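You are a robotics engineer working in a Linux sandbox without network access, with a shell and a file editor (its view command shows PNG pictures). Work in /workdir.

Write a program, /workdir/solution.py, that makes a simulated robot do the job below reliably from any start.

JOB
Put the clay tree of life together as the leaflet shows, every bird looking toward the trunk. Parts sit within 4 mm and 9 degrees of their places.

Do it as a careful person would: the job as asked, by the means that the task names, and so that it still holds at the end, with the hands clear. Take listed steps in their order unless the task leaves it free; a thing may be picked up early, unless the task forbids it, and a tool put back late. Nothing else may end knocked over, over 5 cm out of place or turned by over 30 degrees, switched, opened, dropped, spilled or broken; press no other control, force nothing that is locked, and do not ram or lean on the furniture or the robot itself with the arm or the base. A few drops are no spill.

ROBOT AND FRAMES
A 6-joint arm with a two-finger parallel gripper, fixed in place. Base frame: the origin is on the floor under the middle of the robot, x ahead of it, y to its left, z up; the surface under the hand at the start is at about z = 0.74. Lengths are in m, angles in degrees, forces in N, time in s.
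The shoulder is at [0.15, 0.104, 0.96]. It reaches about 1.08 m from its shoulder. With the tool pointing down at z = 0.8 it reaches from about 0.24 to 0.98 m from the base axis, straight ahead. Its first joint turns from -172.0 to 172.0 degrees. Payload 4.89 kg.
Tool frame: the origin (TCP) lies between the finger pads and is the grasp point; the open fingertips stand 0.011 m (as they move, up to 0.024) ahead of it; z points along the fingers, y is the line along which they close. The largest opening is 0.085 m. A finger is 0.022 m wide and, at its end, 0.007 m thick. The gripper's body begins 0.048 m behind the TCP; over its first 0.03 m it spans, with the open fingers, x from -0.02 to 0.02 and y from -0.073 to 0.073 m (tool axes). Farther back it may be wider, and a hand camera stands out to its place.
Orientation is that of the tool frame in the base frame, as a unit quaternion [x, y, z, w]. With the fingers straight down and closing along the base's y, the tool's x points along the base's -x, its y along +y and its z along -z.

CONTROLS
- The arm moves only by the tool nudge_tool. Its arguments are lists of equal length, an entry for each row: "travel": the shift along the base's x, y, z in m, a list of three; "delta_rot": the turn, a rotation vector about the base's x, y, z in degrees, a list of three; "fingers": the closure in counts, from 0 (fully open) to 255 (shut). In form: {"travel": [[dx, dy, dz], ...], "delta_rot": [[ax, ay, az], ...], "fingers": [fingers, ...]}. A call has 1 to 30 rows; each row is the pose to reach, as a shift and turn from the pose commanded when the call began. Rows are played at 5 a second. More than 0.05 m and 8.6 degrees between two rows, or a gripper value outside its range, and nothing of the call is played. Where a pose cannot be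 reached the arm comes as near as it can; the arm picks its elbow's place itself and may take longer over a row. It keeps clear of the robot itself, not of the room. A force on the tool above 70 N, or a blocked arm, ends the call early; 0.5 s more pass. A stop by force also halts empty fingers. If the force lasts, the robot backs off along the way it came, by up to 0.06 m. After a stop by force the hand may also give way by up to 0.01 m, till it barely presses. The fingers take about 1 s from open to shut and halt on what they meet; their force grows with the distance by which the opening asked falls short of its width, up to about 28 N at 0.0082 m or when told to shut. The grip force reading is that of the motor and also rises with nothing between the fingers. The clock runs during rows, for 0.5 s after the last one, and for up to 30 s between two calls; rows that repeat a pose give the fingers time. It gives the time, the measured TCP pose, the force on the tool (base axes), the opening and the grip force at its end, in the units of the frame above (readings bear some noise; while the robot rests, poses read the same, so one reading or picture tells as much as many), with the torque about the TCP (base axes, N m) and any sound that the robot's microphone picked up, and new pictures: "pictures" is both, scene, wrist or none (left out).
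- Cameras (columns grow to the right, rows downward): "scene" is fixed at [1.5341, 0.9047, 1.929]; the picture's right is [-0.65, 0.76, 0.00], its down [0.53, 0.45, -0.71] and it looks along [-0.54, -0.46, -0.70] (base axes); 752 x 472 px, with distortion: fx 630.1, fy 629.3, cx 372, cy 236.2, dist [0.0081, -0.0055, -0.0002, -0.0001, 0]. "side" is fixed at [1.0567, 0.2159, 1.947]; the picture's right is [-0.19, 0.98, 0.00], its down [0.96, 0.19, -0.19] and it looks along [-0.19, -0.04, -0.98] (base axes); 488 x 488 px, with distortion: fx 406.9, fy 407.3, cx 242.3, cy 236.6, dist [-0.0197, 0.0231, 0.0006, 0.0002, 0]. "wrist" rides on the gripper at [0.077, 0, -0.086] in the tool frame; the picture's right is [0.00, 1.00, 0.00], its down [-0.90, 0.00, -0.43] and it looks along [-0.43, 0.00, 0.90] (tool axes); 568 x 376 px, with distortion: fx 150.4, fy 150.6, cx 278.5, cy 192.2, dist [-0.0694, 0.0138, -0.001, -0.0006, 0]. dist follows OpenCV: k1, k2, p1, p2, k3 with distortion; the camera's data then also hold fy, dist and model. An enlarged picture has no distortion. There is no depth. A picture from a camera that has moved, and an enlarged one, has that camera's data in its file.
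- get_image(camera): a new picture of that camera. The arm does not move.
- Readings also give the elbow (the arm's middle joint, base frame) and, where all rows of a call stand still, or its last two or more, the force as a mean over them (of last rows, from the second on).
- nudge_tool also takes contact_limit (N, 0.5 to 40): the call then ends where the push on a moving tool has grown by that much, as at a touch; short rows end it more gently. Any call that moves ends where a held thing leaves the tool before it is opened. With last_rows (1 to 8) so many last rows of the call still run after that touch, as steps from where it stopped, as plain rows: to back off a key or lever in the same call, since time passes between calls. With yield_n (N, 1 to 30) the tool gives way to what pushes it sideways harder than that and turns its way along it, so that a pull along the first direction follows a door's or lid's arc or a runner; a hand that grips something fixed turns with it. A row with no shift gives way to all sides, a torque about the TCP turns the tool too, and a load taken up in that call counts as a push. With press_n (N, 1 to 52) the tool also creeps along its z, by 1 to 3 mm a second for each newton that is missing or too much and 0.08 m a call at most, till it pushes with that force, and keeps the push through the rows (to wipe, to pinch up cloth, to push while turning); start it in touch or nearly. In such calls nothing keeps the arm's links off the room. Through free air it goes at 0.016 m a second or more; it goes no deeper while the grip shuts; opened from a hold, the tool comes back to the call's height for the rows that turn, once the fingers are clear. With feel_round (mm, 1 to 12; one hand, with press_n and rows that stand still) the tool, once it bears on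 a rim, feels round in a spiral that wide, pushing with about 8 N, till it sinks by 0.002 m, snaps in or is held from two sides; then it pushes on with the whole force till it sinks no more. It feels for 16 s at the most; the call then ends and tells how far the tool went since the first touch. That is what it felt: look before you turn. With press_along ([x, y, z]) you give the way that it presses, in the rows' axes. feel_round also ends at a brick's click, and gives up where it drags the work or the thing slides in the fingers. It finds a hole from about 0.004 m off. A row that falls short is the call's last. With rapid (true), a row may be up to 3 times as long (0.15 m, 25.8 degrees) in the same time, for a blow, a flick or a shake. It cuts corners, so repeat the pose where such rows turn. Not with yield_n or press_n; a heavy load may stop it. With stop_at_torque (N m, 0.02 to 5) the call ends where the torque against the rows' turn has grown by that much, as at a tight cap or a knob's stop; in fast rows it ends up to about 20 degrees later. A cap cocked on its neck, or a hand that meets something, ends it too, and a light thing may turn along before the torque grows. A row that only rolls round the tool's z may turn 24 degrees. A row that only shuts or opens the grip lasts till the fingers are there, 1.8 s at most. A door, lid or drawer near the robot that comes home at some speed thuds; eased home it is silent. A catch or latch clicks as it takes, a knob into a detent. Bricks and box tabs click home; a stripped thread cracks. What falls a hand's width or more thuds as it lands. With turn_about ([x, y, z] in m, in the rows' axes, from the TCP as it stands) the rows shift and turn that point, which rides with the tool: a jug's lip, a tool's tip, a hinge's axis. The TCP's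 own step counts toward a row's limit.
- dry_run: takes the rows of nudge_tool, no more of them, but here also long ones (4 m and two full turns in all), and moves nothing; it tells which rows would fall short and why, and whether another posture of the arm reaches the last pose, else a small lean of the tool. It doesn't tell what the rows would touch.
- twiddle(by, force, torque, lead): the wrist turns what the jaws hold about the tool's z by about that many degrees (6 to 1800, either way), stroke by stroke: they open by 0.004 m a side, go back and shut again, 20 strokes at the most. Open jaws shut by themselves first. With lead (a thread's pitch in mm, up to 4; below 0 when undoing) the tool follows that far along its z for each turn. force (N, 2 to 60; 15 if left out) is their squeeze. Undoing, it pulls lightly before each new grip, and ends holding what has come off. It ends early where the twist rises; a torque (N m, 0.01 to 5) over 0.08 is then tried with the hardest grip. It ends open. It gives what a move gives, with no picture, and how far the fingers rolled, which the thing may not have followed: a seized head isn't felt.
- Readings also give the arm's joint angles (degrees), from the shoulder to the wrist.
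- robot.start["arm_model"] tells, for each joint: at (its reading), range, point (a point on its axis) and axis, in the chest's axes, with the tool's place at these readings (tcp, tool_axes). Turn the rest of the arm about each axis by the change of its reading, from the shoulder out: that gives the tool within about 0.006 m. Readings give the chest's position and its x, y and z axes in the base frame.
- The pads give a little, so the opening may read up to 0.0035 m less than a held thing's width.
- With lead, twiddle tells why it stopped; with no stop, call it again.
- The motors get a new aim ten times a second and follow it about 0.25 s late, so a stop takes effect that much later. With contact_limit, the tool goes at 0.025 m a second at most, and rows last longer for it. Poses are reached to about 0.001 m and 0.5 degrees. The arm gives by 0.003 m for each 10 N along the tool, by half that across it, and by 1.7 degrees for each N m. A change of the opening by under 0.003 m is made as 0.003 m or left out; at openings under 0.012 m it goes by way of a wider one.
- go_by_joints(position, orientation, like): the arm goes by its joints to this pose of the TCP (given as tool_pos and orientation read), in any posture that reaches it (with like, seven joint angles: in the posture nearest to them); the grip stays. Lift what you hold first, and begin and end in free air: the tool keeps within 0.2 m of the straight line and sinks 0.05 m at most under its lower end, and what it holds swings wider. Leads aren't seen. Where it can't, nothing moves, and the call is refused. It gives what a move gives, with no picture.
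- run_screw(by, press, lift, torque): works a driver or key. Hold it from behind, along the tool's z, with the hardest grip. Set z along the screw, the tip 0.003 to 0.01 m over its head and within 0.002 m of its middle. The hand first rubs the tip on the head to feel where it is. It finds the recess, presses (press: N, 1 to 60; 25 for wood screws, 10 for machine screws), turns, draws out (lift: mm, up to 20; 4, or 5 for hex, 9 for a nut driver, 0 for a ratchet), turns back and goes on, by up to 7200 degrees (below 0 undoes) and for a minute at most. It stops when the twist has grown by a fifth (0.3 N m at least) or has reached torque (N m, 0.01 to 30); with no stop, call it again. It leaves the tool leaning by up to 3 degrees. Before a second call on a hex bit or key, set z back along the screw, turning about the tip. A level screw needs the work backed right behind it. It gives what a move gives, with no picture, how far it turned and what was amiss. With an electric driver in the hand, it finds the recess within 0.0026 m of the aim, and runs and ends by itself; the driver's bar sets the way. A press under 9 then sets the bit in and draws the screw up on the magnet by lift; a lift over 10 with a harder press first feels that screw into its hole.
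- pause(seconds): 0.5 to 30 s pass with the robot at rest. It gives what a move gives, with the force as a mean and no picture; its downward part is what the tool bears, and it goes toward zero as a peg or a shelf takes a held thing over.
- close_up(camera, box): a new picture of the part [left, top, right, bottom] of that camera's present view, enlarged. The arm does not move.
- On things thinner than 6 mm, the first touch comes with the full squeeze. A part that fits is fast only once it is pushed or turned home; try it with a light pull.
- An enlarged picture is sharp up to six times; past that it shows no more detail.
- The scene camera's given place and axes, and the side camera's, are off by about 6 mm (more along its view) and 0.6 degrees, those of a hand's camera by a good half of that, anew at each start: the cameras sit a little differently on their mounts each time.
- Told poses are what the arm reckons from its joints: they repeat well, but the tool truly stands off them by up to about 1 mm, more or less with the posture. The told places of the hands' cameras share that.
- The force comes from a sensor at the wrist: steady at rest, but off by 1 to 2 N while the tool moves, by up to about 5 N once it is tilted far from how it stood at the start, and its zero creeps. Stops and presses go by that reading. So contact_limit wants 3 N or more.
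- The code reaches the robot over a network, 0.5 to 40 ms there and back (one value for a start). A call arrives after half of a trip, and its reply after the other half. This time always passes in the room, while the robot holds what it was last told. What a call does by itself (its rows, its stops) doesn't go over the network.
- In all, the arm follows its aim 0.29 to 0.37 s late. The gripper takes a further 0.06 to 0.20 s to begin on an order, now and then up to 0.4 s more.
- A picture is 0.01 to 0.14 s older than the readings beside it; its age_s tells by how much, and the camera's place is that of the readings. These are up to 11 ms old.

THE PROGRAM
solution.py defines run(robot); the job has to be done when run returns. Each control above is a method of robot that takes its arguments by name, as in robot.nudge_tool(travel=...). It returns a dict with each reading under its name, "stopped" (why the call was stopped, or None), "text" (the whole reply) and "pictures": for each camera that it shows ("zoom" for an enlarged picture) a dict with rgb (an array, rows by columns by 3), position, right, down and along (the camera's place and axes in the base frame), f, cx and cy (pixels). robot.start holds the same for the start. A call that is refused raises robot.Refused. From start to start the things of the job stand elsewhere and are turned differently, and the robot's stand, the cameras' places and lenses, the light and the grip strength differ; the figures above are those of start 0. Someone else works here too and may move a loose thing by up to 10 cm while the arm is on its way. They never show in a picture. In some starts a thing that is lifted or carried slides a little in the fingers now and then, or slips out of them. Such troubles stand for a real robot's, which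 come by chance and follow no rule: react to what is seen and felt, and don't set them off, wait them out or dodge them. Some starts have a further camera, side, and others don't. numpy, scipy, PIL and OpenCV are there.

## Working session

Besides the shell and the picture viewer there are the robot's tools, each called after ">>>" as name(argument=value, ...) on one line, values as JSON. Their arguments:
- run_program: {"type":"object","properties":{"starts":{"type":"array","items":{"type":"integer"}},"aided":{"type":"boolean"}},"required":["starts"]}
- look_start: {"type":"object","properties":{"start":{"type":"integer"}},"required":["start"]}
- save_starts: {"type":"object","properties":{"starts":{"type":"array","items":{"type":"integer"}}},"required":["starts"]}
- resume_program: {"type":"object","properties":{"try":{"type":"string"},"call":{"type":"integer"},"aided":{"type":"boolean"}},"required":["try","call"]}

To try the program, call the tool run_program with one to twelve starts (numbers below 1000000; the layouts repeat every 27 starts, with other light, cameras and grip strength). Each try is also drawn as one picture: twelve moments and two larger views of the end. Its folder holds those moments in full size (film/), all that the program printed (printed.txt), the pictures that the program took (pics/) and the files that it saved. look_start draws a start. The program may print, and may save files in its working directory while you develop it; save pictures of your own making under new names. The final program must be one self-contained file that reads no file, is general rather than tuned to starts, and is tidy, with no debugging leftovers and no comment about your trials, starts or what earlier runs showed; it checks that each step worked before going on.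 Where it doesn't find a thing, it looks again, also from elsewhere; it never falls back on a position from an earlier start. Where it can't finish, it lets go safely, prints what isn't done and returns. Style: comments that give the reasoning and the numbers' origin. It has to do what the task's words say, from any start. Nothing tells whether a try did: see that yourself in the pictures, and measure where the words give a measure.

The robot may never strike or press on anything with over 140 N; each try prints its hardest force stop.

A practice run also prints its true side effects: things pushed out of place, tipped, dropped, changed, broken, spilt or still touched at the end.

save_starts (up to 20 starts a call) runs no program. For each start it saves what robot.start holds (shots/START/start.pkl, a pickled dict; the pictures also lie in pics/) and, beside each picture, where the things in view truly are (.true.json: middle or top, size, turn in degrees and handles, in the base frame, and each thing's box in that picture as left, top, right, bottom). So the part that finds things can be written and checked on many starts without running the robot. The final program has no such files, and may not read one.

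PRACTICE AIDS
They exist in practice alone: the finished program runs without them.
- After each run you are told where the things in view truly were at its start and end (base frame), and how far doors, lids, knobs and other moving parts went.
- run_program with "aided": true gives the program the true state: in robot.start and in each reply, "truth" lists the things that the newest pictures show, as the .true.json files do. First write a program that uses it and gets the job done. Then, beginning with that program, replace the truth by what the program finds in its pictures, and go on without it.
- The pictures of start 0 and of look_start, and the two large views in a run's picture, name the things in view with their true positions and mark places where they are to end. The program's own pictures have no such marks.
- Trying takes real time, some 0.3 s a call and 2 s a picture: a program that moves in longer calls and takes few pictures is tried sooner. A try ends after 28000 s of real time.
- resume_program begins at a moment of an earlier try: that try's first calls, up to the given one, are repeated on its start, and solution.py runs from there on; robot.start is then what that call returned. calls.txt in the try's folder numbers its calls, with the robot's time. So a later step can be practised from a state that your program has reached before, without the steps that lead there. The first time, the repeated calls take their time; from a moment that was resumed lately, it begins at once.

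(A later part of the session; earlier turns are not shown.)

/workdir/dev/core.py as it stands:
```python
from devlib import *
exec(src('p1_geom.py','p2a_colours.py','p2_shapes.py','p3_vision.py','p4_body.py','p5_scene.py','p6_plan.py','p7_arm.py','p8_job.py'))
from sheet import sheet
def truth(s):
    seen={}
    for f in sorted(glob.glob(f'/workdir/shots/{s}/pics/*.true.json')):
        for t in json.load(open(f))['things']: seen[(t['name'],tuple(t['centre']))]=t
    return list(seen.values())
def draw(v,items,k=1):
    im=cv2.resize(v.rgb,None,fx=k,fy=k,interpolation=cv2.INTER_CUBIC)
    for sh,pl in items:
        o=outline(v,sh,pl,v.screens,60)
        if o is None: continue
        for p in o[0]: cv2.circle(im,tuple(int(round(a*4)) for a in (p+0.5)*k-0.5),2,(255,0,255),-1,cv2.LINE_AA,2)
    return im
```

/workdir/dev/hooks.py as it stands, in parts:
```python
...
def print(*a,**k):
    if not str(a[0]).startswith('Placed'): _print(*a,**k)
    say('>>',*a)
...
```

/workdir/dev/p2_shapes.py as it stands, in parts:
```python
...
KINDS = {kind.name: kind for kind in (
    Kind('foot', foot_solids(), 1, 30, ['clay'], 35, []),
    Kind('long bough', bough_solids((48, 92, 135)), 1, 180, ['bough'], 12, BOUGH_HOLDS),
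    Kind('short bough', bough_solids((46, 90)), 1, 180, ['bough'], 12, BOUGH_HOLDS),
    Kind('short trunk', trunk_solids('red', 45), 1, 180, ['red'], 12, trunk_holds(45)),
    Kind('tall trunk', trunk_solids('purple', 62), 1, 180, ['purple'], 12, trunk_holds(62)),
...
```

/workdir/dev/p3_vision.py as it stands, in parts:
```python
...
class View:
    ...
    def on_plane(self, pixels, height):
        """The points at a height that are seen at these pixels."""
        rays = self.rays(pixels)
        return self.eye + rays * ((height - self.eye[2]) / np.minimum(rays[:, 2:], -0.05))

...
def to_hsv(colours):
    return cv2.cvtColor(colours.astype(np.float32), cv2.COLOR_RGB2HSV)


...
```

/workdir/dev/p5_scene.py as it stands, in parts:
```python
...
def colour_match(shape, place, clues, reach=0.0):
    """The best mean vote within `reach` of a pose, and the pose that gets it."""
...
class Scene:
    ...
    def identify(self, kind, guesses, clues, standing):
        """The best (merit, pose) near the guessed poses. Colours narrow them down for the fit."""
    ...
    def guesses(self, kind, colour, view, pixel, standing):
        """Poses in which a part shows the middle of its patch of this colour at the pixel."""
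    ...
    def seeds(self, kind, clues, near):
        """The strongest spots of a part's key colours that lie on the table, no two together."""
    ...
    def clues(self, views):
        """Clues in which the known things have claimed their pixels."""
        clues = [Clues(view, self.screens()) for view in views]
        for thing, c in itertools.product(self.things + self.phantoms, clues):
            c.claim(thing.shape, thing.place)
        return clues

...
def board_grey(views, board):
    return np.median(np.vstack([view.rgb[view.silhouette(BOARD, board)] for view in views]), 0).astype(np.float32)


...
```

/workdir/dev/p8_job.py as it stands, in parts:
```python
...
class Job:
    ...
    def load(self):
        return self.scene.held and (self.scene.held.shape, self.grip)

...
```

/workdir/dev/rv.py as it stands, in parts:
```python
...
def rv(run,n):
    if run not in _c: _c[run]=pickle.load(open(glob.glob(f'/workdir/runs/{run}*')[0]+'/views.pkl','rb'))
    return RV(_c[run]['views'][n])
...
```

>>> run_program(starts=[0,2,3,4,8,10,11,12,13,32,33,34])

```text
start 0: the program ran to its end; ended at 869 s after 387 calls; force stops 0; side effects: none; picture: runs/014_start0/film.png
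truly, at the start (base frame, m): tree foot middle [0.726, 0.271, 0.781], turned 90.0 degrees; short trunk piece middle [0.851, 0.07, 0.783], turned -49.0 degrees; long bough middle [0.643, 0.016, 0.775], turned 90.0 degrees; clay flower middle [0.908, 0.015, 0.774], turned -125.0 degrees; clay bird middle [0.911, 0.079, 0.772], turned 135.0 degrees; candle cup middle [0.772, 0.101, 0.767], turned 11.0 degrees; short candle middle [0.851, 0.225, 0.785], turned 90.0 degrees; clay flower middle [0.737, -0.052, 0.774], turned -139.0 degrees; clay bird middle [0.781, -0.03, 0.772], turned -86.0 degrees; candle cup middle [0.788, 0.412, 0.767], turned -31.0 degrees; short candle middle [0.851, 0.315, 0.785], turned 90.0 degrees; tall trunk piece middle [0.897, 0.339, 0.791], turned 104.0 degrees; short bough middle [0.644, 0.496, 0.775], turned 90.0 degrees; clay flower middle [0.853, 0.608, 0.774], turned 7.0 degrees; clay bird middle [0.616, 0.296, 0.772], turned -85.0 degrees; clay flower middle [0.761, 0.644, 0.774], turned 163.0 degrees
truly, at the end (base frame, m): tree foot middle [0.726, 0.271, 0.781], turned 90.0 degrees; short trunk piece middle [0.726, 0.271, 0.825], turned -90.0 degrees; long bough middle [0.726, 0.27, 0.862], turned 90.0 degrees; clay flower middle [0.726, 0.222, 0.885], turned -90.0 degrees; clay bird middle [0.726, 0.178, 0.883], turned 90.0 degrees; candle cup middle [0.726, 0.135, 0.878], turned 100.0 degrees; short candle middle [0.726, 0.135, 0.911], turned 90.0 degrees; clay flower middle [0.726, 0.318, 0.885], turned -90.0 degrees; clay bird middle [0.726, 0.362, 0.883], turned -90.0 degrees; candle cup middle [0.726, 0.406, 0.878], turned -104.0 degrees; short candle middle [0.726, 0.406, 0.911], turned 100.0 degrees; tall trunk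 piece middle [0.726, 0.27, 0.908], turned 90.0 degrees; short bough middle [0.726, 0.27, 0.954], turned 90.0 degrees; clay flower middle [0.726, 0.224, 0.977], turned -90.0 degrees; clay bird middle [0.727, 0.18, 0.975], turned 90.0 degrees; clay flower middle [0.726, 0.316, 0.977], turned 90.0 degrees
The tree is complete.

start 2: the program ran to its end; ended at 944 s after 417 calls; force stops 0; side effects: none; picture: runs/014_start2/film.png
truly, at the start (base frame, m): tree foot middle [0.628, 0.275, 0.781], turned 90.0 degrees; short trunk piece middle [0.783, 0.078, 0.783], turned 23.0 degrees; long bough middle [0.546, 0.02, 0.775], turned 90.0 degrees; clay flower middle [0.791, 0.305, 0.774], turned 177.0 degrees; clay bird middle [0.746, 0.137, 0.772], turned -78.0 degrees; candle cup middle [0.871, 0.215, 0.754], turned 78.0 degrees; short candle middle [0.753, 0.23, 0.785], turned 90.0 degrees; clay flower middle [0.743, -0.089, 0.774], turned 71.0 degrees; clay bird middle [0.637, 0.005, 0.772], turned -110.0 degrees; candle cup middle [0.809, 0.378, 0.767], turned -159.0 degrees; short candle middle [0.753, 0.32, 0.785], turned 90.0 degrees; tall trunk piece middle [0.673, 0.112, 0.791], turned -158.0 degrees; short bough middle [0.572, 0.574, 0.775], turned -82.0 degrees; clay flower middle [0.802, 0.558, 0.774], turned -17.0 degrees; clay bird middle [0.659, 0.475, 0.772], turned 169.0 degrees; clay flower middle [0.771, 0.438, 0.774], turned -2.0 degrees
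truly, at the end (base frame, m): tree foot middle [0.628, 0.275, 0.781], turned 90.0 degrees; short trunk piece middle [0.628, 0.275, 0.825], turned 90.0 degrees; long bough middle [0.627, 0.275, 0.862], turned 90.0 degrees; clay flower middle [0.627, 0.323, 0.885], turned 90.0 degrees; clay bird middle [0.627, 0.183, 0.883], turned 90.0 degrees; candle cup middle [0.627, 0.41, 0.878], turned -68.0 degrees; short candle middle [0.627, 0.14, 0.911], turned 95.0 degrees; clay flower middle [0.627, 0.227, 0.885], turned 90.0 degrees; clay bird middle [0.627, 0.367, 0.883], turned -90.0 degrees; candle cup middle [0.627, 0.14, 0.878], turned -87.0 degrees; short candle middle [0.628, 0.41, 0.911], turned 112.0 degrees; tall trunk piece middle [0.628, 0.275, 0.908], turned -89.0 degrees; short bough middle [0.628, 0.275, 0.954], turned -90.0 degrees; clay flower middle [0.628, 0.321, 0.977], turned 90.0 degrees; clay bird middle [0.627, 0.365, 0.975], turned -90.0 degrees; clay flower middle [0.628, 0.229, 0.977], turned 90.0 degrees
Looking again: the fingers missed the orange flower.
Looking again: the fingers missed the orange flower.
The tree is complete.

start 3: the program ran to its end; ended at 81 s after 45 calls; force stops 0; side effects: none; picture: runs/014_start3/film.png
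truly, at the start (base frame, m): tree foot middle [0.652, 0.228, 0.781], turned 174.0 degrees; short trunk piece middle [0.769, 0.04, 0.783], turned 3.0 degrees; long bough middle [0.546, -0.039, 0.775], turned 88.0 degrees; clay flower middle [0.609, 0.118, 0.774], turned -178.0 degrees; clay bird middle [0.789, -0.02, 0.772], turned 24.0 degrees; candle cup middle [0.811, 0.203, 0.767], turned -17.0 degrees; short candle middle [0.76, 0.164, 0.785], turned 88.0 degrees; clay flower middle [0.74, -0.146, 0.774], turned 77.0 degrees; clay bird middle [0.677, -0.14, 0.772], turned 76.0 degrees; candle cup middle [0.544, 0.414, 0.767], turned -143.0 degrees; short candle middle [0.762, 0.254, 0.785], turned 88.0 degrees; tall trunk piece middle [0.663, 0.064, 0.791], turned 74.0 degrees; short bough middle [0.541, 0.567, 0.775], turned 79.0 degrees; clay flower middle [0.811, 0.325, 0.774], turned 169.0 degrees; clay bird middle [0.797, 0.38, 0.772], turned -7.0 degrees; clay flower middle [0.708, 0.494, 0.774], turned -65.0 degrees
truly, at the end (base frame, m): tree foot middle [0.652, 0.228, 0.781], turned 174.0 degrees; short trunk piece middle [0.769, 0.04, 0.783], turned 3.0 degrees; long bough middle [0.546, -0.039, 0.775], turned 88.0 degrees; clay flower middle [0.609, 0.118, 0.774], turned -178.0 degrees; clay bird middle [0.789, -0.02, 0.772], turned 24.0 degrees; candle cup middle [0.811, 0.203, 0.767], turned -17.0 degrees; short candle middle [0.76, 0.164, 0.785], turned 88.0 degrees; clay flower middle [0.74, -0.146, 0.774], turned 77.0 degrees; clay bird middle [0.677, -0.14, 0.772], turned 76.0 degrees; candle cup middle [0.544, 0.414, 0.767], turned -143.0 degrees; short candle middle [0.762, 0.254, 0.785], turned 88.0 degrees; tall trunk piece middle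 [0.663, 0.064, 0.791], turned 74.0 degrees; short bough middle [0.541, 0.567, 0.775], turned 79.0 degrees; clay flower middle [0.811, 0.325, 0.774], turned 169.0 degrees; clay bird middle [0.797, 0.38, 0.772], turned -7.0 degrees; clay flower middle [0.708, 0.494, 0.774], turned -65.0 degrees
Stopped because the foot was not found. Not placed: short trunk, long bough, pink flower, pink flower, blue bird, blue bird, cup, cup, tall trunk, short bough, orange flower, orange flower, white bird, white bird, sun, candle, candle.

start 4: the program ran to its end; ended at 976 s after 420 calls; force stops 0; side effects: none; picture: runs/014_start4/film.png
truly, at the start (base frame, m): tree foot middle [0.628, 0.226, 0.781], turned 91.0 degrees; short trunk piece middle [0.814, 0.348, 0.783], turned -42.0 degrees; long bough middle [0.55, -0.03, 0.775], turned 91.0 degrees; clay flower middle [0.794, -0.076, 0.774], turned -101.0 degrees; clay bird middle [0.785, 0.141, 0.772], turned -114.0 degrees; candle cup middle [0.656, 0.007, 0.767], turned -136.0 degrees; short candle middle [0.753, 0.183, 0.785], turned 91.0 degrees; clay flower middle [0.601, -0.056, 0.774], turned 118.0 degrees; clay bird middle [0.747, -0.087, 0.772], turned 58.0 degrees; candle cup middle [0.667, 0.092, 0.767], turned -73.0 degrees; short candle middle [0.752, 0.273, 0.785], turned 91.0 degrees; tall trunk piece middle [0.521, 0.36, 0.791], turned -166.0 degrees; short bough middle [0.786, 0.511, 0.775], turned -98.0 degrees; clay flower middle [0.683, 0.696, 0.748], turned -174.0 degrees; clay bird middle [0.629, 0.35, 0.772], turned -73.0 degrees; clay flower middle [0.615, 0.569, 0.774], turned 32.0 degrees
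truly, at the end (base frame, m): tree foot middle [0.628, 0.226, 0.781], turned 91.0 degrees; short trunk piece middle [0.628, 0.226, 0.825], turned -89.0 degrees; long bough middle [0.628, 0.226, 0.862], turned 91.0 degrees; clay flower middle [0.629, 0.178, 0.885], turned -89.0 degrees; clay bird middle [0.628, 0.318, 0.883], turned -89.0 degrees; candle cup middle [0.629, 0.091, 0.878], turned -32.0 degrees; short candle middle [0.629, 0.09, 0.911], turned 99.0 degrees; clay flower middle [0.628, 0.274, 0.885], turned 91.0 degrees; clay bird middle [0.629, 0.133, 0.883], turned 90.0 degrees; candle cup middle [0.627, 0.361, 0.878], turned -132.0 degrees; short candle middle [0.627, 0.361, 0.911], turned 126.0 degrees; tall trunk piece middle [0.628, 0.226, 0.908], turned -89.0 degrees; short bough middle [0.629, 0.226, 0.954], turned -89.0 degrees; clay flower middle [0.628, 0.272, 0.977], turned 91.0 degrees; clay bird middle [0.628, 0.316, 0.975], turned -89.0 degrees; clay flower middle [0.629, 0.18, 0.977], turned 91.0 degrees
The tree is complete.

start 8: the program ran to its end; ended at 1002 s after 445 calls; force stops 0; side effects: none; picture: runs/014_start8/film.png
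truly, at the start (base frame, m): tree foot middle [0.741, 0.181, 0.781], turned 91.0 degrees; short trunk piece middle [0.76, 0.015, 0.783], turned 143.0 degrees; long bough middle [0.663, -0.076, 0.775], turned 91.0 degrees; clay flower middle [0.924, -0.004, 0.774], turned 146.0 degrees; clay bird middle [0.858, -0.069, 0.772], turned 70.0 degrees; candle cup middle [0.625, 0.218, 0.767], turned -30.0 degrees; short candle middle [0.866, 0.137, 0.785], turned 91.0 degrees; clay flower middle [0.777, -0.105, 0.774], turned -144.0 degrees; clay bird middle [0.833, -0.144, 0.772], turned -65.0 degrees; candle cup middle [0.877, 0.35, 0.767], turned -12.0 degrees; short candle middle [0.865, 0.227, 0.785], turned 91.0 degrees; tall trunk piece middle [0.937, 0.202, 0.791], turned 160.0 degrees; short bough middle [0.649, 0.505, 0.775], turned 178.0 degrees; clay flower middle [0.897, 0.413, 0.774], turned 109.0 degrees; clay bird middle [0.921, 0.295, 0.772], turned 136.0 degrees; clay flower middle [0.731, 0.312, 0.774], turned 134.0 degrees
truly, at the end (base frame, m): tree foot middle [0.741, 0.181, 0.781], turned 91.0 degrees; short trunk piece middle [0.741, 0.18, 0.825], turned 91.0 degrees; long bough middle [0.741, 0.181, 0.862], turned 91.0 degrees; clay flower middle [0.74, 0.229, 0.885], turned 91.0 degrees; clay bird middle [0.742, 0.088, 0.883], turned 90.0 degrees; candle cup middle [0.739, 0.316, 0.878], turned -117.0 degrees; short candle middle [0.743, 0.045, 0.911], turned 108.0 degrees; clay flower middle [0.741, 0.133, 0.885], turned -90.0 degrees; clay bird middle [0.74, 0.273, 0.883], turned -90.0 degrees; candle cup middle [0.743, 0.045, 0.878], turned 70.0 degrees; short candle middle [0.739, 0.316, 0.911], turned 128.0 degrees; tall trunk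 piece middle [0.741, 0.181, 0.908], turned 91.0 degrees; short bough middle [0.741, 0.181, 0.954], turned 90.0 degrees; clay flower middle [0.74, 0.135, 0.977], turned 90.0 degrees; clay bird middle [0.74, 0.271, 0.975], turned -90.0 degrees; clay flower middle [0.74, 0.227, 0.977], turned 90.0 degrees
The tree is complete.

start 10: the program ran to its end; ended at 1098 s after 481 calls; force stops 0; side effects: none; picture: runs/014_start10/film.png
truly, at the start (base frame, m): tree foot middle [0.678, 0.125, 0.781], turned 90.0 degrees; short trunk piece middle [0.814, 0.252, 0.783], turned 72.0 degrees; long bough middle [0.596, -0.13, 0.775], turned 90.0 degrees; clay flower middle [0.538, -0.107, 0.762], turned -2.0 degrees; clay bird middle [0.839, -0.092, 0.772], turned 63.0 degrees; candle cup middle [0.827, 0.306, 0.767], turned 0.0 degrees; short candle middle [0.803, 0.08, 0.785], turned 90.0 degrees; clay flower middle [0.765, -0.203, 0.774], turned -177.0 degrees; clay bird middle [0.77, -0.151, 0.772], turned 12.0 degrees; candle cup middle [0.801, 0.41, 0.767], turned 79.0 degrees; short candle middle [0.803, 0.17, 0.785], turned 90.0 degrees; tall trunk piece middle [0.75, 0.005, 0.791], turned -120.0 degrees; short bough middle [0.596, 0.35, 0.775], turned 90.0 degrees; clay flower middle [0.658, 0.376, 0.774], turned 36.0 degrees; clay bird middle [0.791, 0.365, 0.772], turned 168.0 degrees; clay flower middle [0.619, 0.491, 0.774], turned 76.0 degrees
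truly, at the end (base frame, m): tree foot middle [0.678, 0.125, 0.781], turned 90.0 degrees; short trunk piece middle [0.678, 0.125, 0.825], turned 90.0 degrees; long bough middle [0.678, 0.124, 0.862], turned 91.0 degrees; clay flower middle [0.677, 0.172, 0.885], turned -89.0 degrees; clay bird middle [0.679, 0.032, 0.883], turned 91.0 degrees; candle cup middle [0.68, -0.011, 0.878], turned 48.0 degrees; short candle middle [0.803, 0.08, 0.785], turned 90.0 degrees; clay flower middle [0.679, 0.076, 0.885], turned -89.0 degrees; clay bird middle [0.677, 0.217, 0.883], turned -89.0 degrees; candle cup middle [0.676, 0.259, 0.878], turned -25.0 degrees; short candle middle [0.803, 0.17, 0.785], turned 90.0 degrees; tall trunk piece middle [0.678, 0.124, 0.908], turned -89.0 degrees; short bough middle [0.678, 0.124, 0.954], turned 91.0 degrees; clay flower middle [0.679, 0.078, 0.977], turned 91.0 degrees; clay bird middle [0.677, 0.214, 0.975], turned -89.0 degrees; clay flower middle [0.678, 0.17, 0.977], turned -89.0 degrees
Looking again: the hand met something on its way to the pink flower.
Looking again: what looked like the candle is not.
Looking again: the candle is no longer where it was.
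Looking again: the candle is no longer where it was.
Looking again: the candle is no longer where it was.
Looking again: the candle is no longer where it was.
Looking again: the candle is no longer where it was.
Looking again: the candle is no longer where it was.
Traceback (most recent call last):
  File "solution.py", line 2158, in run
    try: _run(robot)
         ~~~~^^^^^^^
  File "solution.py", line 2058, in run
    askew = ', '.join(slot.kind.name for slot in job.build())
                                                 ~~~~~~~~~^^
  File "solution.py", line 2034, in build
    self.advance(slot)
    ~~~~~~~~~~~~^^^^^^
  File "solution.py", line 1978, in advance
    return self.inspect(thing)
           ~~~~~~~~~~~~^^^^^^^
  File "solution.py", line 2113, in w
    try: r=orig(self,*a,**k)
           ~~~~^^^^^^^^^^^^^
  File "solution.py", line 1669, in inspect
    self.look_from(thing.centre, distance, toward + turned, 32, cube(thing.centre, (half, half, 0.02)))]
    ~~~~~~~~~~~~~~^^^^^^^^^^^^^^^^^^^^^^^^^^^^^^^^^^^^^^^^^^^^^^^^^^^^^^^^^^^^^^^^^^^^^^^^^^^^^^^^^^^^^
  File "solution.py", line 1579, in look_from
    if self.travel(tool, None if self.load else opening):
       ~~~~~~~~~~~^^^^^^^^^^^^^^^^^^^^^^^^^^^^^^^^^^^^^^
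  File "solution.py", line 1565, in travel
    arm.follow(path + [goal], 0.03 if self.load else 0.045)
    ~~~~~~~~~~^^^^^^^^^^^^^^^^^^^^^^^^^^^^^^^^^^^^^^^^^^^^^
  File "solution.py", line 1458, in follow
    stopped = self.play(rows + rows[-1:] * (2 if end == legs[-1] else 0))
  File "solution.py", line 1440, in play
    reply = self.robot.nudge_tool(travel=[shift.tolist() for shift, _ in steps],
Refused: row 1 steps farther than a row can; nothing moved

start 11: the program ran to its end; ended at 794 s after 353 calls; force stops 0; side effects: none; picture: runs/014_start11/film.png
truly, at the start (base frame, m): tree foot middle [0.536, 0.434, 0.781], turned 136.0 degrees; short trunk piece middle [0.879, 0.335, 0.783], turned 172.0 degrees; long bough middle [0.663, 0.198, 0.775], turned 136.0 degrees; clay flower middle [0.77, 0.434, 0.774], turned 109.0 degrees; clay bird middle [0.749, 0.49, 0.772], turned -173.0 degrees; candle cup middle [0.685, 0.316, 0.767], turned -117.0 degrees; short candle middle [0.654, 0.493, 0.785], turned 136.0 degrees; clay flower middle [0.773, 0.247, 0.774], turned -151.0 degrees; clay bird middle [0.786, 0.17, 0.772], turned 46.0 degrees; candle cup middle [0.737, 0.38, 0.767], turned 148.0 degrees; short candle middle [0.589, 0.555, 0.785], turned 136.0 degrees; tall trunk piece middle [0.631, 0.582, 0.791], turned -105.0 degrees; short bough middle [0.332, 0.506, 0.775], turned 154.0 degrees; clay flower middle [0.487, 0.548, 0.774], turned -47.0 degrees; clay bird middle [0.57, 0.622, 0.772], turned -60.0 degrees; clay flower middle [0.194, 0.67, 0.774], turned 61.0 degrees
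truly, at the end (base frame, m): tree foot middle [0.536, 0.434, 0.781], turned 136.0 degrees; short trunk piece middle [0.535, 0.434, 0.825], turned 137.0 degrees; long bough middle [0.535, 0.434, 0.862], turned 137.0 degrees; clay flower middle [0.5, 0.467, 0.885], turned 137.0 degrees; clay bird middle [0.468, 0.498, 0.883], turned -43.0 degrees; candle cup middle [0.633, 0.341, 0.878], turned -102.0 degrees; short candle middle [0.654, 0.493, 0.785], turned 136.0 degrees; clay flower middle [0.57, 0.401, 0.885], turned -43.0 degrees; clay bird middle [0.602, 0.371, 0.883], turned 137.0 degrees; candle cup middle [0.437, 0.527, 0.878], turned 66.0 degrees; short candle middle [0.347, 0.641, 0.785], turned -154.0 degrees; tall trunk piece middle [0.535, 0.434, 0.908], turned -43.0 degrees; short bough middle [0.535, 0.434, 0.954], turned 136.0 degrees; clay flower middle [0.569, 0.403, 0.977], turned -44.0 degrees; clay bird middle [0.47, 0.497, 0.975], turned -44.0 degrees; clay flower middle [0.502, 0.466, 0.977], turned -44.0 degrees
Looking again: there is no free way for the hand.
Looking again: there is no free way for the hand.
Stopped because the foot was not found again. Not placed: candle, candle.

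start 12: the program ran to its end; ended at 628 s after 278 calls; force stops 0; side effects: none; picture: runs/014_start12/film.png
truly, at the start (base frame, m): tree foot middle [0.737, 0.267, 0.781], turned 90.0 degrees; short trunk piece middle [0.917, 0.33, 0.783], turned 27.0 degrees; long bough middle [0.654, 0.012, 0.775], turned 90.0 degrees; clay flower middle [0.711, 0.019, 0.774], turned -87.0 degrees; clay bird middle [0.803, 0.026, 0.772], turned -74.0 degrees; candle cup middle [0.898, 0.136, 0.767], turned 117.0 degrees; short candle middle [0.862, 0.222, 0.785], turned 90.0 degrees; clay flower middle [0.791, -0.107, 0.774], turned -90.0 degrees; clay bird middle [0.851, -0.027, 0.772], turned 132.0 degrees; candle cup middle [0.847, 0.563, 0.767], turned -106.0 degrees; short candle middle [0.862, 0.312, 0.785], turned 90.0 degrees; tall trunk piece middle [0.874, 0.504, 0.791], turned -41.0 degrees; short bough middle [0.644, 0.577, 0.775], turned -143.0 degrees; clay flower middle [0.833, 0.635, 0.774], turned -105.0 degrees; clay bird middle [0.881, 0.396, 0.772], turned -120.0 degrees; clay flower middle [0.797, 0.542, 0.774], turned -170.0 degrees
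truly, at the end (base frame, m): tree foot middle [0.737, 0.267, 0.781], turned 90.0 degrees; short trunk piece middle [0.736, 0.267, 0.825], turned 90.0 degrees; long bough middle [0.736, 0.267, 0.862], turned 90.0 degrees; clay flower middle [0.736, 0.219, 0.885], turned -91.0 degrees; clay bird middle [0.737, 0.359, 0.883], turned -90.0 degrees; candle cup middle [0.736, 0.132, 0.878], turned -171.0 degrees; short candle middle [0.862, 0.222, 0.785], turned 90.0 degrees; clay flower middle [0.736, 0.315, 0.885], turned -90.0 degrees; clay bird middle [0.736, 0.174, 0.883], turned 89.0 degrees; candle cup middle [0.737, 0.402, 0.878], turned -23.0 degrees; short candle middle [0.862, 0.312, 0.785], turned 90.0 degrees; tall trunk piece middle [0.736, 0.267, 0.908], turned -90.0 degrees; short bough middle [0.736, 0.266, 0.954], turned -90.0 degrees; clay flower middle [0.735, 0.221, 0.977], turned -90.0 degrees; clay bird middle [0.881, 0.396, 0.772], turned -120.0 degrees; clay flower middle [0.736, 0.312, 0.977], turned -90.0 degrees
Stopped because the white bird cannot be taken. Not placed: white bird, sun, candle, candle.

start 13: the program ran to its end; ended at 78 s after 44 calls; force stops 0; side effects: none; picture: runs/014_start13/film.png
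truly, at the start (base frame, m): tree foot middle [0.628, 0.225, 0.781], turned 90.0 degrees; short trunk piece middle [0.653, 0.051, 0.783], turned -113.0 degrees; long bough middle [0.546, -0.03, 0.775], turned 90.0 degrees; clay flower middle [0.798, 0.01, 0.774], turned 0.0 degrees; clay bird middle [0.847, 0.158, 0.76], turned 74.0 degrees; candle cup middle [0.774, 0.112, 0.767], turned 66.0 degrees; short candle middle [0.753, 0.18, 0.785], turned 90.0 degrees; clay flower middle [0.66, -0.131, 0.774], turned -41.0 degrees; clay bird middle [0.747, -0.059, 0.772], turned -126.0 degrees; candle cup middle [0.831, 0.241, 0.767], turned 25.0 degrees; short candle middle [0.753, 0.27, 0.785], turned 90.0 degrees; tall trunk piece middle [0.527, 0.398, 0.791], turned 97.0 degrees; short bough middle [0.654, 0.667, 0.768], turned 10.0 degrees; clay flower middle [0.783, 0.366, 0.774], turned 73.0 degrees; clay bird middle [0.588, 0.42, 0.772], turned 175.0 degrees; clay flower middle [0.685, 0.515, 0.774], turned 167.0 degrees
truly, at the end (base frame, m): tree foot middle [0.628, 0.225, 0.781], turned 90.0 degrees; short trunk piece middle [0.653, 0.051, 0.783], turned -113.0 degrees; long bough middle [0.546, -0.03, 0.775], turned 90.0 degrees; clay flower middle [0.798, 0.01, 0.774], turned 0.0 degrees; clay bird middle [0.847, 0.158, 0.76], turned 74.0 degrees; candle cup middle [0.774, 0.112, 0.767], turned 66.0 degrees; short candle middle [0.753, 0.18, 0.785], turned 90.0 degrees; clay flower middle [0.66, -0.131, 0.774], turned -41.0 degrees; clay bird middle [0.747, -0.059, 0.772], turned -126.0 degrees; candle cup middle [0.831, 0.241, 0.767], turned 25.0 degrees; short candle middle [0.753, 0.27, 0.785], turned 90.0 degrees; tall trunk piece middle [0.527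, 0.398, 0.791], turned 97.0 degrees; short bough middle [0.654, 0.667, 0.768], turned 10.0 degrees; clay flower middle [0.783, 0.366, 0.774], turned 73.0 degrees; clay bird middle [0.588, 0.42, 0.772], turned 175.0 degrees; clay flower middle [0.685, 0.515, 0.774], turned 167.0 degrees
Stopped because the foot was not found. Not placed: short trunk, long bough, pink flower, pink flower, blue bird, blue bird, cup, cup, tall trunk, short bough, orange flower, orange flower, white bird, white bird, sun, candle, candle.

start 32: the program ran to its end; ended at 65 s after 42 calls; force stops 0; side effects: none; picture: runs/014_start32/film.png
truly, at the start (base frame, m): tree foot middle [0.692, 0.237, 0.781], turned 91.0 degrees; short trunk piece middle [0.726, -0.012, 0.783], turned 78.0 degrees; long bough middle [0.612, -0.019, 0.775], turned 91.0 degrees; clay flower middle [0.867, 0.019, 0.774], turned -45.0 degrees; clay bird middle [0.795, -0.027, 0.772], turned 55.0 degrees; candle cup middle [0.861, -0.075, 0.767], turned -55.0 degrees; short candle middle [0.817, 0.193, 0.785], turned 91.0 degrees; clay flower middle [0.676, -0.048, 0.774], turned 81.0 degrees; clay bird middle [0.683, -0.099, 0.772], turned 151.0 degrees; candle cup middle [0.84, 0.103, 0.767], turned 171.0 degrees; short candle middle [0.816, 0.283, 0.785], turned 91.0 degrees; tall trunk piece middle [0.797, 0.584, 0.791], turned 62.0 degrees; short bough middle [0.608, 0.461, 0.775], turned 91.0 degrees; clay flower middle [0.873, 0.211, 0.774], turned -39.0 degrees; clay bird middle [0.713, 0.422, 0.772], turned 145.0 degrees; clay flower middle [0.882, 0.309, 0.774], turned -96.0 degrees
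truly, at the end (base frame, m): tree foot middle [0.692, 0.237, 0.781], turned 91.0 degrees; short trunk piece middle [0.726, -0.012, 0.783], turned 78.0 degrees; long bough middle [0.612, -0.019, 0.775], turned 91.0 degrees; clay flower middle [0.867, 0.019, 0.774], turned -45.0 degrees; clay bird middle [0.795, -0.027, 0.772], turned 55.0 degrees; candle cup middle [0.861, -0.075, 0.767], turned -55.0 degrees; short candle middle [0.817, 0.193, 0.785], turned 91.0 degrees; clay flower middle [0.676, -0.048, 0.774], turned 81.0 degrees; clay bird middle [0.683, -0.099, 0.772], turned 151.0 degrees; candle cup middle [0.84, 0.103, 0.767], turned 171.0 degrees; short candle middle [0.816, 0.283, 0.785], turned 91.0 degrees; tall trunk piece middle [0.797, 0.584, 0.791], turned 62.0 degrees; short bough middle [0.608, 0.461, 0.775], turned 91.0 degrees; clay flower middle [0.873, 0.211, 0.774], turned -39.0 degrees; clay bird middle [0.713, 0.422, 0.772], turned 145.0 degrees; clay flower middle [0.882, 0.309, 0.774], turned -96.0 degrees
Stopped because the foot was not found. Not placed: short trunk, long bough, pink flower, pink flower, blue bird, blue bird, cup, cup, tall trunk, short bough, orange flower, orange flower, white bird, white bird, sun, candle, candle.

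start 33: the program ran to its end; ended at 76 s after 44 calls; force stops 0; side effects: none; picture: runs/014_start33/film.png
truly, at the start (base frame, m): tree foot middle [0.631, 0.305, 0.781], turned 91.0 degrees; short trunk piece middle [0.791, 0.22, 0.783], turned 169.0 degrees; long bough middle [0.555, 0.048, 0.775], turned 91.0 degrees; clay flower middle [0.641, 0.078, 0.774], turned -95.0 degrees; clay bird middle [0.816, 0.165, 0.772], turned 45.0 degrees; candle cup middle [0.781, 0.097, 0.767], turned -8.0 degrees; short candle middle [0.757, 0.262, 0.785], turned 91.0 degrees; clay flower middle [0.789, 0.007, 0.774], turned -31.0 degrees; clay bird middle [0.637, -0.06, 0.772], turned 98.0 degrees; candle cup middle [0.725, 0.501, 0.767], turned -99.0 degrees; short candle middle [0.755, 0.352, 0.785], turned 91.0 degrees; tall trunk piece middle [0.737, 0.661, 0.791], turned -11.0 degrees; short bough middle [0.642, 0.633, 0.775], turned 85.0 degrees; clay flower middle [0.822, 0.326, 0.774], turned -153.0 degrees; clay bird middle [0.539, 0.672, 0.772], turned 61.0 degrees; clay flower middle [0.59, 0.569, 0.774], turned 87.0 degrees
truly, at the end (base frame, m): tree foot middle [0.631, 0.305, 0.781], turned 91.0 degrees; short trunk piece middle [0.791, 0.22, 0.783], turned 169.0 degrees; long bough middle [0.555, 0.048, 0.775], turned 91.0 degrees; clay flower middle [0.641, 0.078, 0.774], turned -95.0 degrees; clay bird middle [0.816, 0.165, 0.772], turned 45.0 degrees; candle cup middle [0.781, 0.097, 0.767], turned -8.0 degrees; short candle middle [0.757, 0.262, 0.785], turned 91.0 degrees; clay flower middle [0.789, 0.007, 0.774], turned -31.0 degrees; clay bird middle [0.637, -0.06, 0.772], turned 98.0 degrees; candle cup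 middle [0.725, 0.501, 0.767], turned -99.0 degrees; short candle middle [0.755, 0.352, 0.785], turned 91.0 degrees; tall trunk piece middle [0.737, 0.661, 0.791], turned -11.0 degrees; short bough middle [0.642, 0.633, 0.775], turned 85.0 degrees; clay flower middle [0.822, 0.326, 0.774], turned -153.0 degrees; clay bird middle [0.539, 0.672, 0.772], turned 61.0 degrees; clay flower middle [0.59, 0.569, 0.774], turned 87.0 degrees
Stopped because the foot was not found. Not placed: short trunk, long bough, pink flower, pink flower, blue bird, blue bird, cup, cup, tall trunk, short bough, orange flower, orange flower, white bird, white bird, sun, candle, candle.

start 34: the program ran to its end; ended at 816 s after 366 calls; force stops 0; side effects: none; picture: runs/014_start34/film.png
truly, at the start (base frame, m): tree foot middle [0.635, 0.13, 0.781], turned 89.0 degrees; short trunk piece middle [0.711, -0.133, 0.783], turned 5.0 degrees; long bough middle [0.549, -0.123, 0.775], turned 89.0 degrees; clay flower middle [0.598, -0.091, 0.774], turned 1.0 degrees; clay bird middle [0.804, -0.155, 0.772], turned 127.0 degrees; candle cup middle [0.799, 0.058, 0.767], turned -148.0 degrees; short candle middle [0.759, 0.083, 0.785], turned 89.0 degrees; clay flower middle [0.594, -0.185, 0.774], turned -180.0 degrees; clay bird middle [0.648, -0.195, 0.772], turned 105.0 degrees; candle cup middle [0.795, 0.268, 0.767], turned 113.0 degrees; short candle middle [0.761, 0.173, 0.785], turned 89.0 degrees; tall trunk piece middle [0.816, 0.155, 0.791], turned -23.0 degrees; short bough middle [0.557, 0.357, 0.775], turned 89.0 degrees; clay flower middle [0.515, 0.237, 0.774], turned 91.0 degrees; clay bird middle [0.525, 0.119, 0.772], turned -85.0 degrees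; clay flower middle [0.732, 0.44, 0.774], turned 177.0 degrees
truly, at the end (base frame, m): tree foot middle [0.635, 0.13, 0.781], turned 89.0 degrees; short trunk piece middle [0.635, 0.13, 0.825], turned 88.0 degrees; long bough middle [0.635, 0.13, 0.862], turned 87.0 degrees; clay flower middle [0.633, 0.082, 0.885], turned 86.0 degrees; clay bird middle [0.641, 0.222, 0.883], turned -93.0 degrees; candle cup middle [0.628, -0.005, 0.878], turned -59.0 degrees; short candle middle [0.628, -0.006, 0.911], turned 94.0 degrees; clay flower middle [0.638, 0.178, 0.885], turned 87.0 degrees; clay bird middle [0.63, 0.038, 0.883], turned 87.0 degrees; candle cup middle [0.643, 0.265, 0.878], turned 1.0 degrees; short candle middle [0.643, 0.265, 0.911], turned 128.0 degrees; tall trunk piece middle [0.636, 0.13, 0.908], turned -93.0 degrees; short bough middle [0.636, 0.13, 0.954], turned 89.0 degrees; clay flower middle [0.635, 0.084, 0.977], turned 89.0 degrees; clay bird middle [0.637, 0.22, 0.975], turned -91.0 degrees; clay flower middle [0.636, 0.176, 0.977], turned 89.0 degrees
Looking again: the cup does not sit right.
The tree is complete.
```

```bash
cd /workdir/runs; for s in 3 13 32 33; do echo == $s; cut -c1-250 014_start$s/log.txt; done; cd ../dev; python rv.py 4 014_start3:0,1,2,3 014_start13:0,1,2,3 014_start32:0,1,2,3
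```

```text
== 3
[  77] >> Stopped because the foot was not found. Not placed: short trunk, long bough, pink flower, pink flower, blue bird, blue bird, cup, cup, tall trunk, short bough, orange flower, orange flower, white bird, white bird, sun, candle, candle.
[  81] cpu 10.763612308
== 13
[  74] >> Stopped because the foot was not found. Not placed: short trunk, long bough, pink flower, pink flower, blue bird, blue bird, cup, cup, tall trunk, short bough, orange flower, orange flower, white bird, white bird, sun, candle, candle.
[  78] cpu 9.705756932
== 32
[  65] >> Stopped because the foot was not found. Not placed: short trunk, long bough, pink flower, pink flower, blue bird, blue bird, cup, cup, tall trunk, short bough, orange flower, orange flower, white bird, white bird, sun, candle, candle.
[  65] cpu 8.772786829
== 33
[  71] >> Stopped because the foot was not found. Not placed: short trunk, long bough, pink flower, pink flower, blue bird, blue bird, cup, cup, tall trunk, short bough, orange flower, orange flower, white bird, white bird, sun, candle, candle.
[  76] cpu 10.388188061
```

View /tmp/m.png

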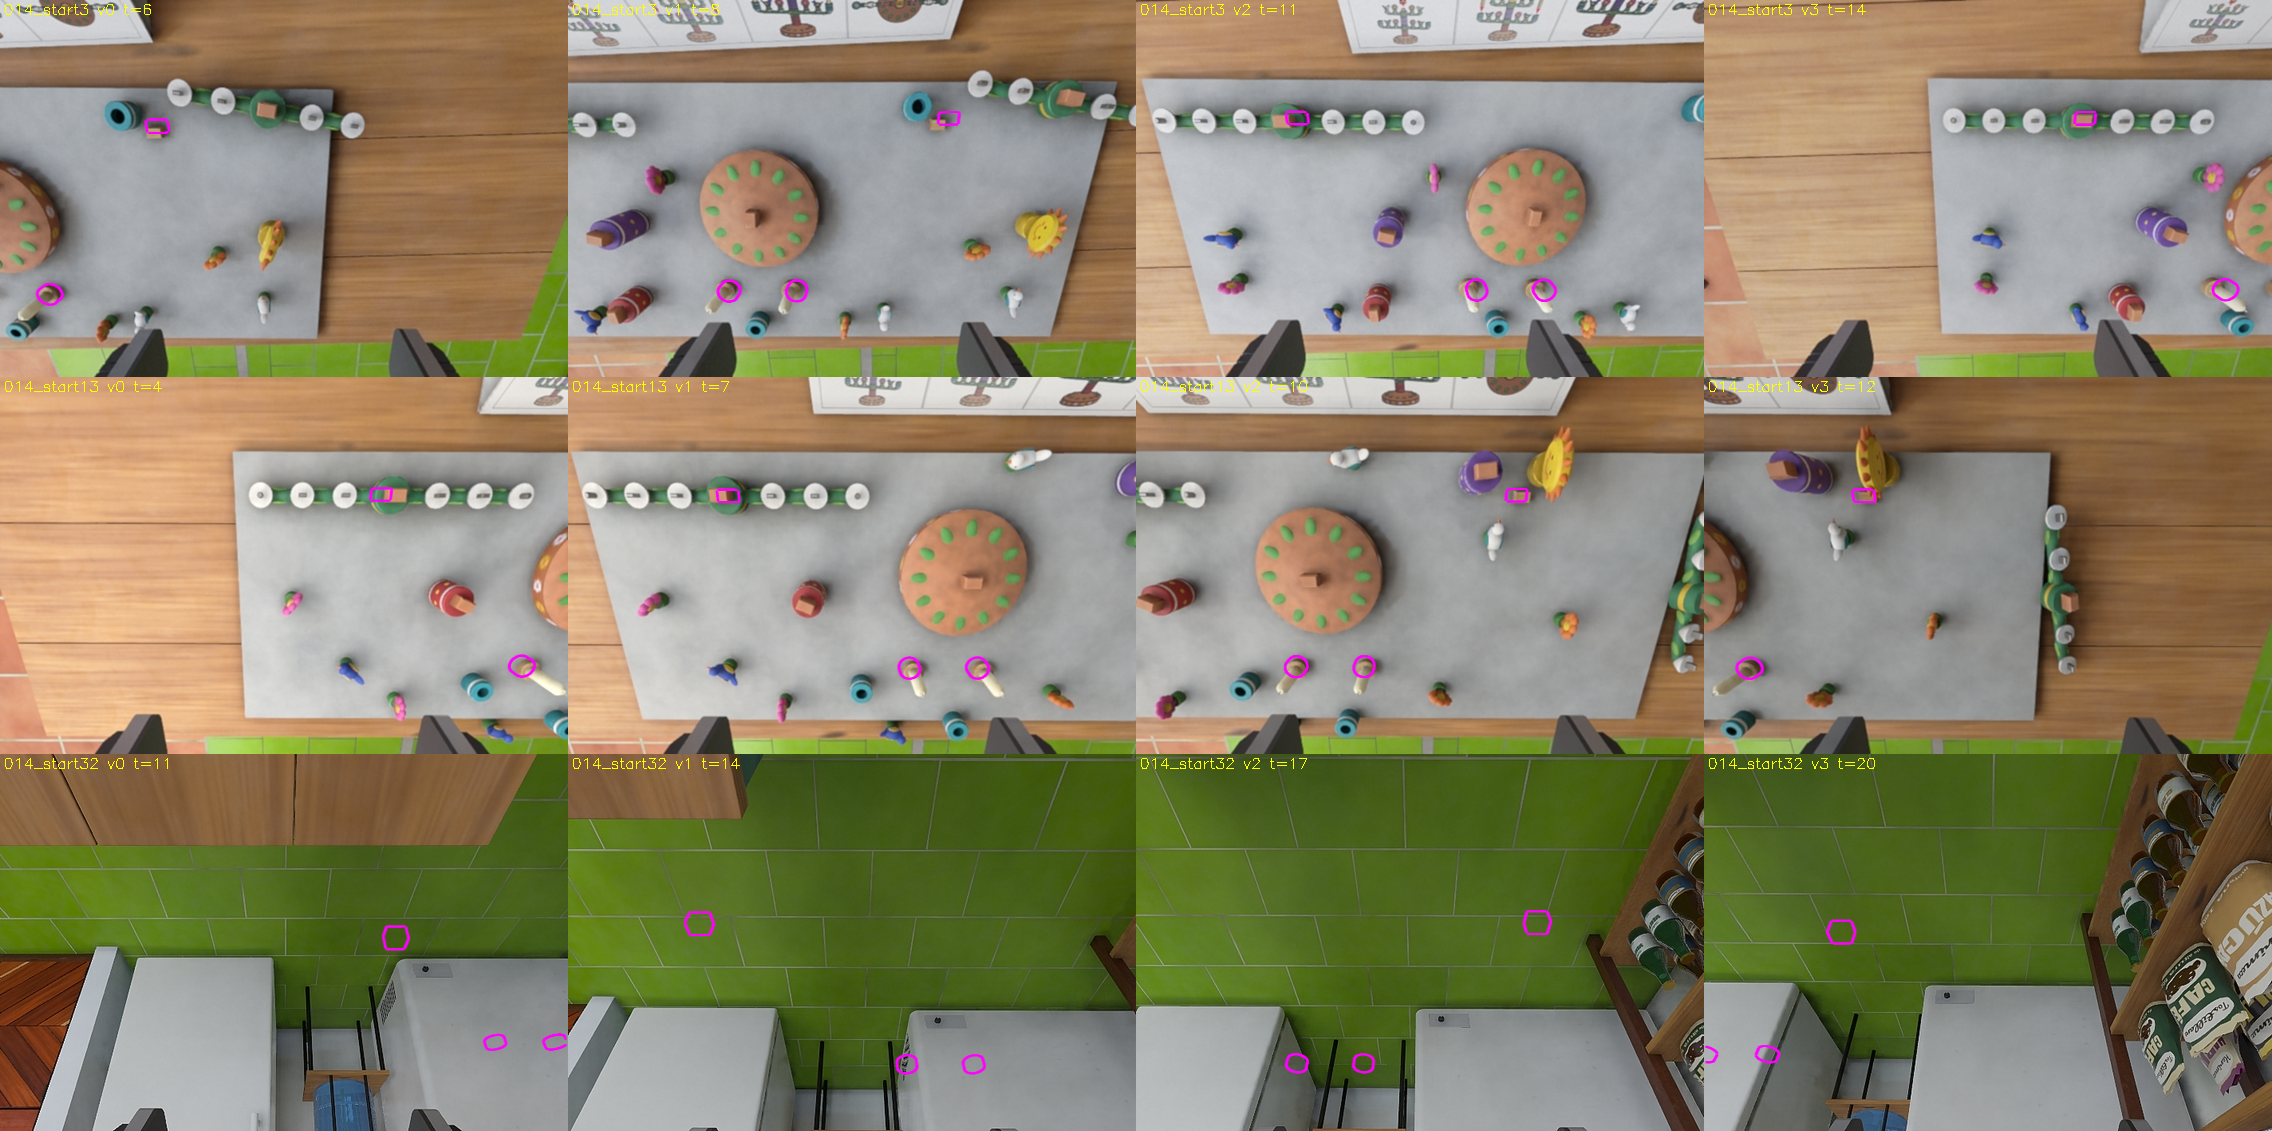

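```bash
cd /workdir/dev; export OMP_NUM_THREADS=1 OPENBLAS_NUM_THREADS=1; cat > t_foot.py <<'E'
from rv import *
for run in sys.argv[1:]:
    vs=[rv(run,n) for n in range(4,8)] if len(pickle.load(open(glob.glob(f'/workdir/runs/{run}*')[0]+'/views.pkl','rb'))['views'])<30 else [rv(run,n) for n in range(4)]
    v=vs[0]; sc=Scene(v.d['board']); sc.leaflet=v.d['leaflet']; g=board_grey(vs,sc.board)
    for v in vs: v.grey=g
    cl=sc.clues(vs); k=KINDS['foot']; print(run,'grey',g,np.round(sc.board[:3,3],3))
    for seed in sc.seeds(k,cl,None):
        gs=list(sc.guesses(k,*seed,True)); r=sc.identify(k,gs,cl,True)
        cm=max((colour_match(k.shape,x,cl,k.spot) for x in gs),key=lambda r:r[0]) if gs else (0,None)
        px=seed[2].astype(int); hsv=to_hsv((seed[1].rgb/g)[px[1]-4:px[1]+5,px[0]-4:px[0]+5]).reshape(-1,3).mean(0)
        print('  seed',np.round(seed[1].on_plane(seed[2],0.772)[0],3),len(gs),'hsv',np.round(hsv,2),'cm',round(cm[0],2),'merit',round(r[0],2),r[1] is not None and np.round(r[1][:3,3],3))
E
python t_foot.py 014_start3 014_start13 014_start33 014_start0 014_start2 014_start4; ls ../runs/014_start32/pics | head -8; python rv.py 4 014_start33:0,1,2,3
```

```text
014_start3 grey [155. 154. 158.] [0.679 0.211 0.752]
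  seed [0.648 0.238 0.772] 4 hsv [21.61  0.48  0.8 ] cm 0.2 merit 0.46 [0.651 0.231 0.752]
014_start13 grey [158. 158. 157.] [0.668 0.228 0.752]
  seed [0.627 0.228 0.772] 4 hsv [19.95  0.51  0.74] cm 0.31 merit 0.61 [0.63  0.228 0.753]
  seed [0.504 0.376 0.772] 8 hsv [191.76   0.4    0.78] cm -0.06 merit 0 False
014_start33 grey [152. 152. 155.] [0.669 0.308 0.752]
  seed [0.627 0.308 0.772] 4 hsv [21.61  0.45  0.91] cm 0.22 merit 0.51 [0.632 0.304 0.753]
014_start0 grey [135. 132. 128.] [0.776 0.258 0.752]
  seed [0.719 0.262 0.772] 4 hsv [21.35  0.49  0.88] cm 0.36 merit 1.05 [0.723 0.267 0.753]
014_start2 grey [129. 133. 135.] [0.674 0.282 0.752]
  seed [0.632 0.283 0.772] 4 hsv [21.6   0.52  0.73] cm 0.34 merit 1.01 [0.632 0.276 0.752]
014_start4 grey [148. 147. 144.] [0.662 0.24  0.752]
  seed [0.63  0.232 0.772] 4 hsv [21.26  0.49  0.82] cm 0.26 merit 0.54 [0.632 0.228 0.752]
000_scene.json
000_scene.png
000_side.json
000_side.png
000_wrist.json
000_wrist.png
005_zoom.json
005_zoom.pngTraceback (most recent call last):
  File "/workdir/dev/t_foot.py", line 10, in <module>
    px=seed[2].astype(int); hsv=to_hsv((seed[1].rgb/g)[px[1]-4:px[1]+5,px[0]-4:px[0]+5]).reshape(-1,3).mean(0)
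                                ~~~~~~^^^^^^^^^^^^^^^^^^^^^^^^^^^^^^^^^^^^^^^^^^^^^^^^^^
  File "<string>", line 491, in to_hsv
cv2.error: OpenCV(4.12.0) /io/opencv/modules/imgproc/src/color.cpp:199: error: (-215:Assertion failed) !_src.empty() in function 'cvtColor'
```

View /workdir/runs/014_start32/pics/000_scene.png

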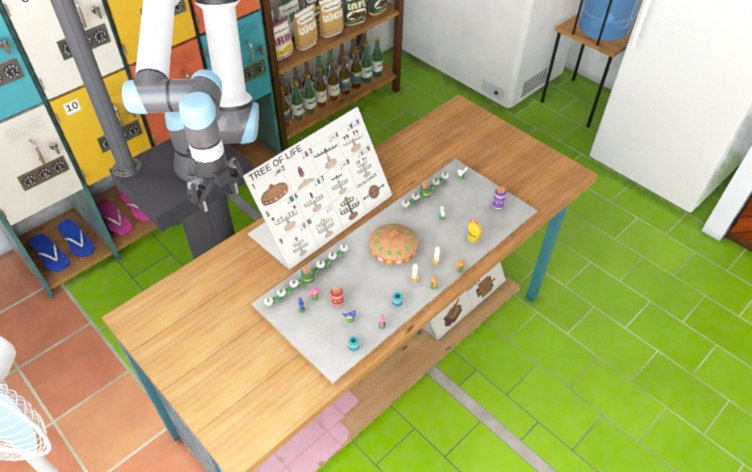

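>>> save_starts(starts=[54,55,56,57,58,59,60,61,62,63,64,65,66,67,32,81,82,83,84,85])

```text
shots/54: start.pkl, pics/000_scene.true.json, pics/000_wrist.true.json, pics/000_side.true.json
shots/55: start.pkl, pics/000_scene.true.json, pics/000_wrist.true.json, pics/000_side.true.json
shots/56: start.pkl, pics/000_scene.true.json, pics/000_wrist.true.json, pics/000_side.true.json
shots/57: start.pkl, pics/000_scene.true.json, pics/000_wrist.true.json, pics/000_side.true.json
shots/58: start.pkl, pics/000_scene.true.json, pics/000_wrist.true.json, pics/000_side.true.json
shots/59: start.pkl, pics/000_scene.true.json, pics/000_wrist.true.json, pics/000_side.true.json
shots/60: start.pkl, pics/000_scene.true.json, pics/000_wrist.true.json, pics/000_side.true.json
shots/61: start.pkl, pics/000_scene.true.json, pics/000_wrist.true.json, pics/000_side.true.json
shots/62: start.pkl, pics/000_scene.true.json, pics/000_wrist.true.json, pics/000_side.true.json
shots/63: start.pkl, pics/000_scene.true.json, pics/000_wrist.true.json, pics/000_side.true.json
shots/64: start.pkl, pics/000_scene.true.json, pics/000_wrist.true.json, pics/000_side.true.json
shots/65: start.pkl, pics/000_scene.true.json, pics/000_wrist.true.json, pics/000_side.true.json
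shots/66: start.pkl, pics/000_scene.true.json, pics/000_wrist.true.json, pics/000_side.true.json
shots/67: start.pkl, pics/000_scene.true.json, pics/000_wrist.true.json, pics/000_side.true.json
shots/32: start.pkl, pics/000_scene.true.json, pics/000_wrist.true.json, pics/000_side.true.json
shots/81: start.pkl, pics/000_scene.true.json, pics/000_wrist.true.json, pics/000_side.true.json
shots/82: start.pkl, pics/000_scene.true.json, pics/000_wrist.true.json, pics/000_side.true.json
shots/83: start.pkl, pics/000_scene.true.json, pics/000_wrist.true.json, pics/000_side.true.json
shots/84: start.pkl, pics/000_scene.true.json, pics/000_wrist.true.json, pics/000_side.true.json
shots/85: start.pkl, pics/000_scene.true.json, pics/000_wrist.true.json, pics/000_side.true.json
```

>>> save_starts(starts=[86,87,88,89,90,91,92,93,94,108,109,110,111,112,113,114,115,116,117,119])

```text
shots/86: start.pkl, pics/000_scene.true.json, pics/000_wrist.true.json, pics/000_side.true.json
shots/87: start.pkl, pics/000_scene.true.json, pics/000_wrist.true.json, pics/000_side.true.json
shots/88: start.pkl, pics/000_scene.true.json, pics/000_wrist.true.json, pics/000_side.true.json
shots/89: start.pkl, pics/000_scene.true.json, pics/000_wrist.true.json, pics/000_side.true.json
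shots/90: start.pkl, pics/000_scene.true.json, pics/000_wrist.true.json, pics/000_side.true.json
shots/91: start.pkl, pics/000_scene.true.json, pics/000_wrist.true.json, pics/000_side.true.json
shots/92: start.pkl, pics/000_scene.true.json, pics/000_wrist.true.json, pics/000_side.true.json
shots/93: start.pkl, pics/000_scene.true.json, pics/000_wrist.true.json, pics/000_side.true.json
shots/94: start.pkl, pics/000_scene.true.json, pics/000_wrist.true.json, pics/000_side.true.json
shots/108: start.pkl, pics/000_scene.true.json, pics/000_wrist.true.json, pics/000_side.true.json
shots/109: start.pkl, pics/000_scene.true.json, pics/000_wrist.true.json, pics/000_side.true.json
shots/110: start.pkl, pics/000_scene.true.json, pics/000_wrist.true.json, pics/000_side.true.json
shots/111: start.pkl, pics/000_scene.true.json, pics/000_wrist.true.json, pics/000_side.true.json
shots/112: start.pkl, pics/000_scene.true.json, pics/000_wrist.true.json, pics/000_side.true.json
shots/113: start.pkl, pics/000_scene.true.json, pics/000_wrist.true.json, pics/000_side.true.json
shots/114: start.pkl, pics/000_scene.true.json, pics/000_wrist.true.json, pics/000_side.true.json
shots/115: start.pkl, pics/000_scene.true.json, pics/000_wrist.true.json, pics/000_side.true.json
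shots/116: start.pkl, pics/000_scene.true.json, pics/000_wrist.true.json, pics/000_side.true.json
shots/117: start.pkl, pics/000_scene.true.json, pics/000_wrist.true.json, pics/000_side.true.json
shots/119: start.pkl, pics/000_scene.true.json, pics/000_wrist.true.json, pics/000_side.true.json
```

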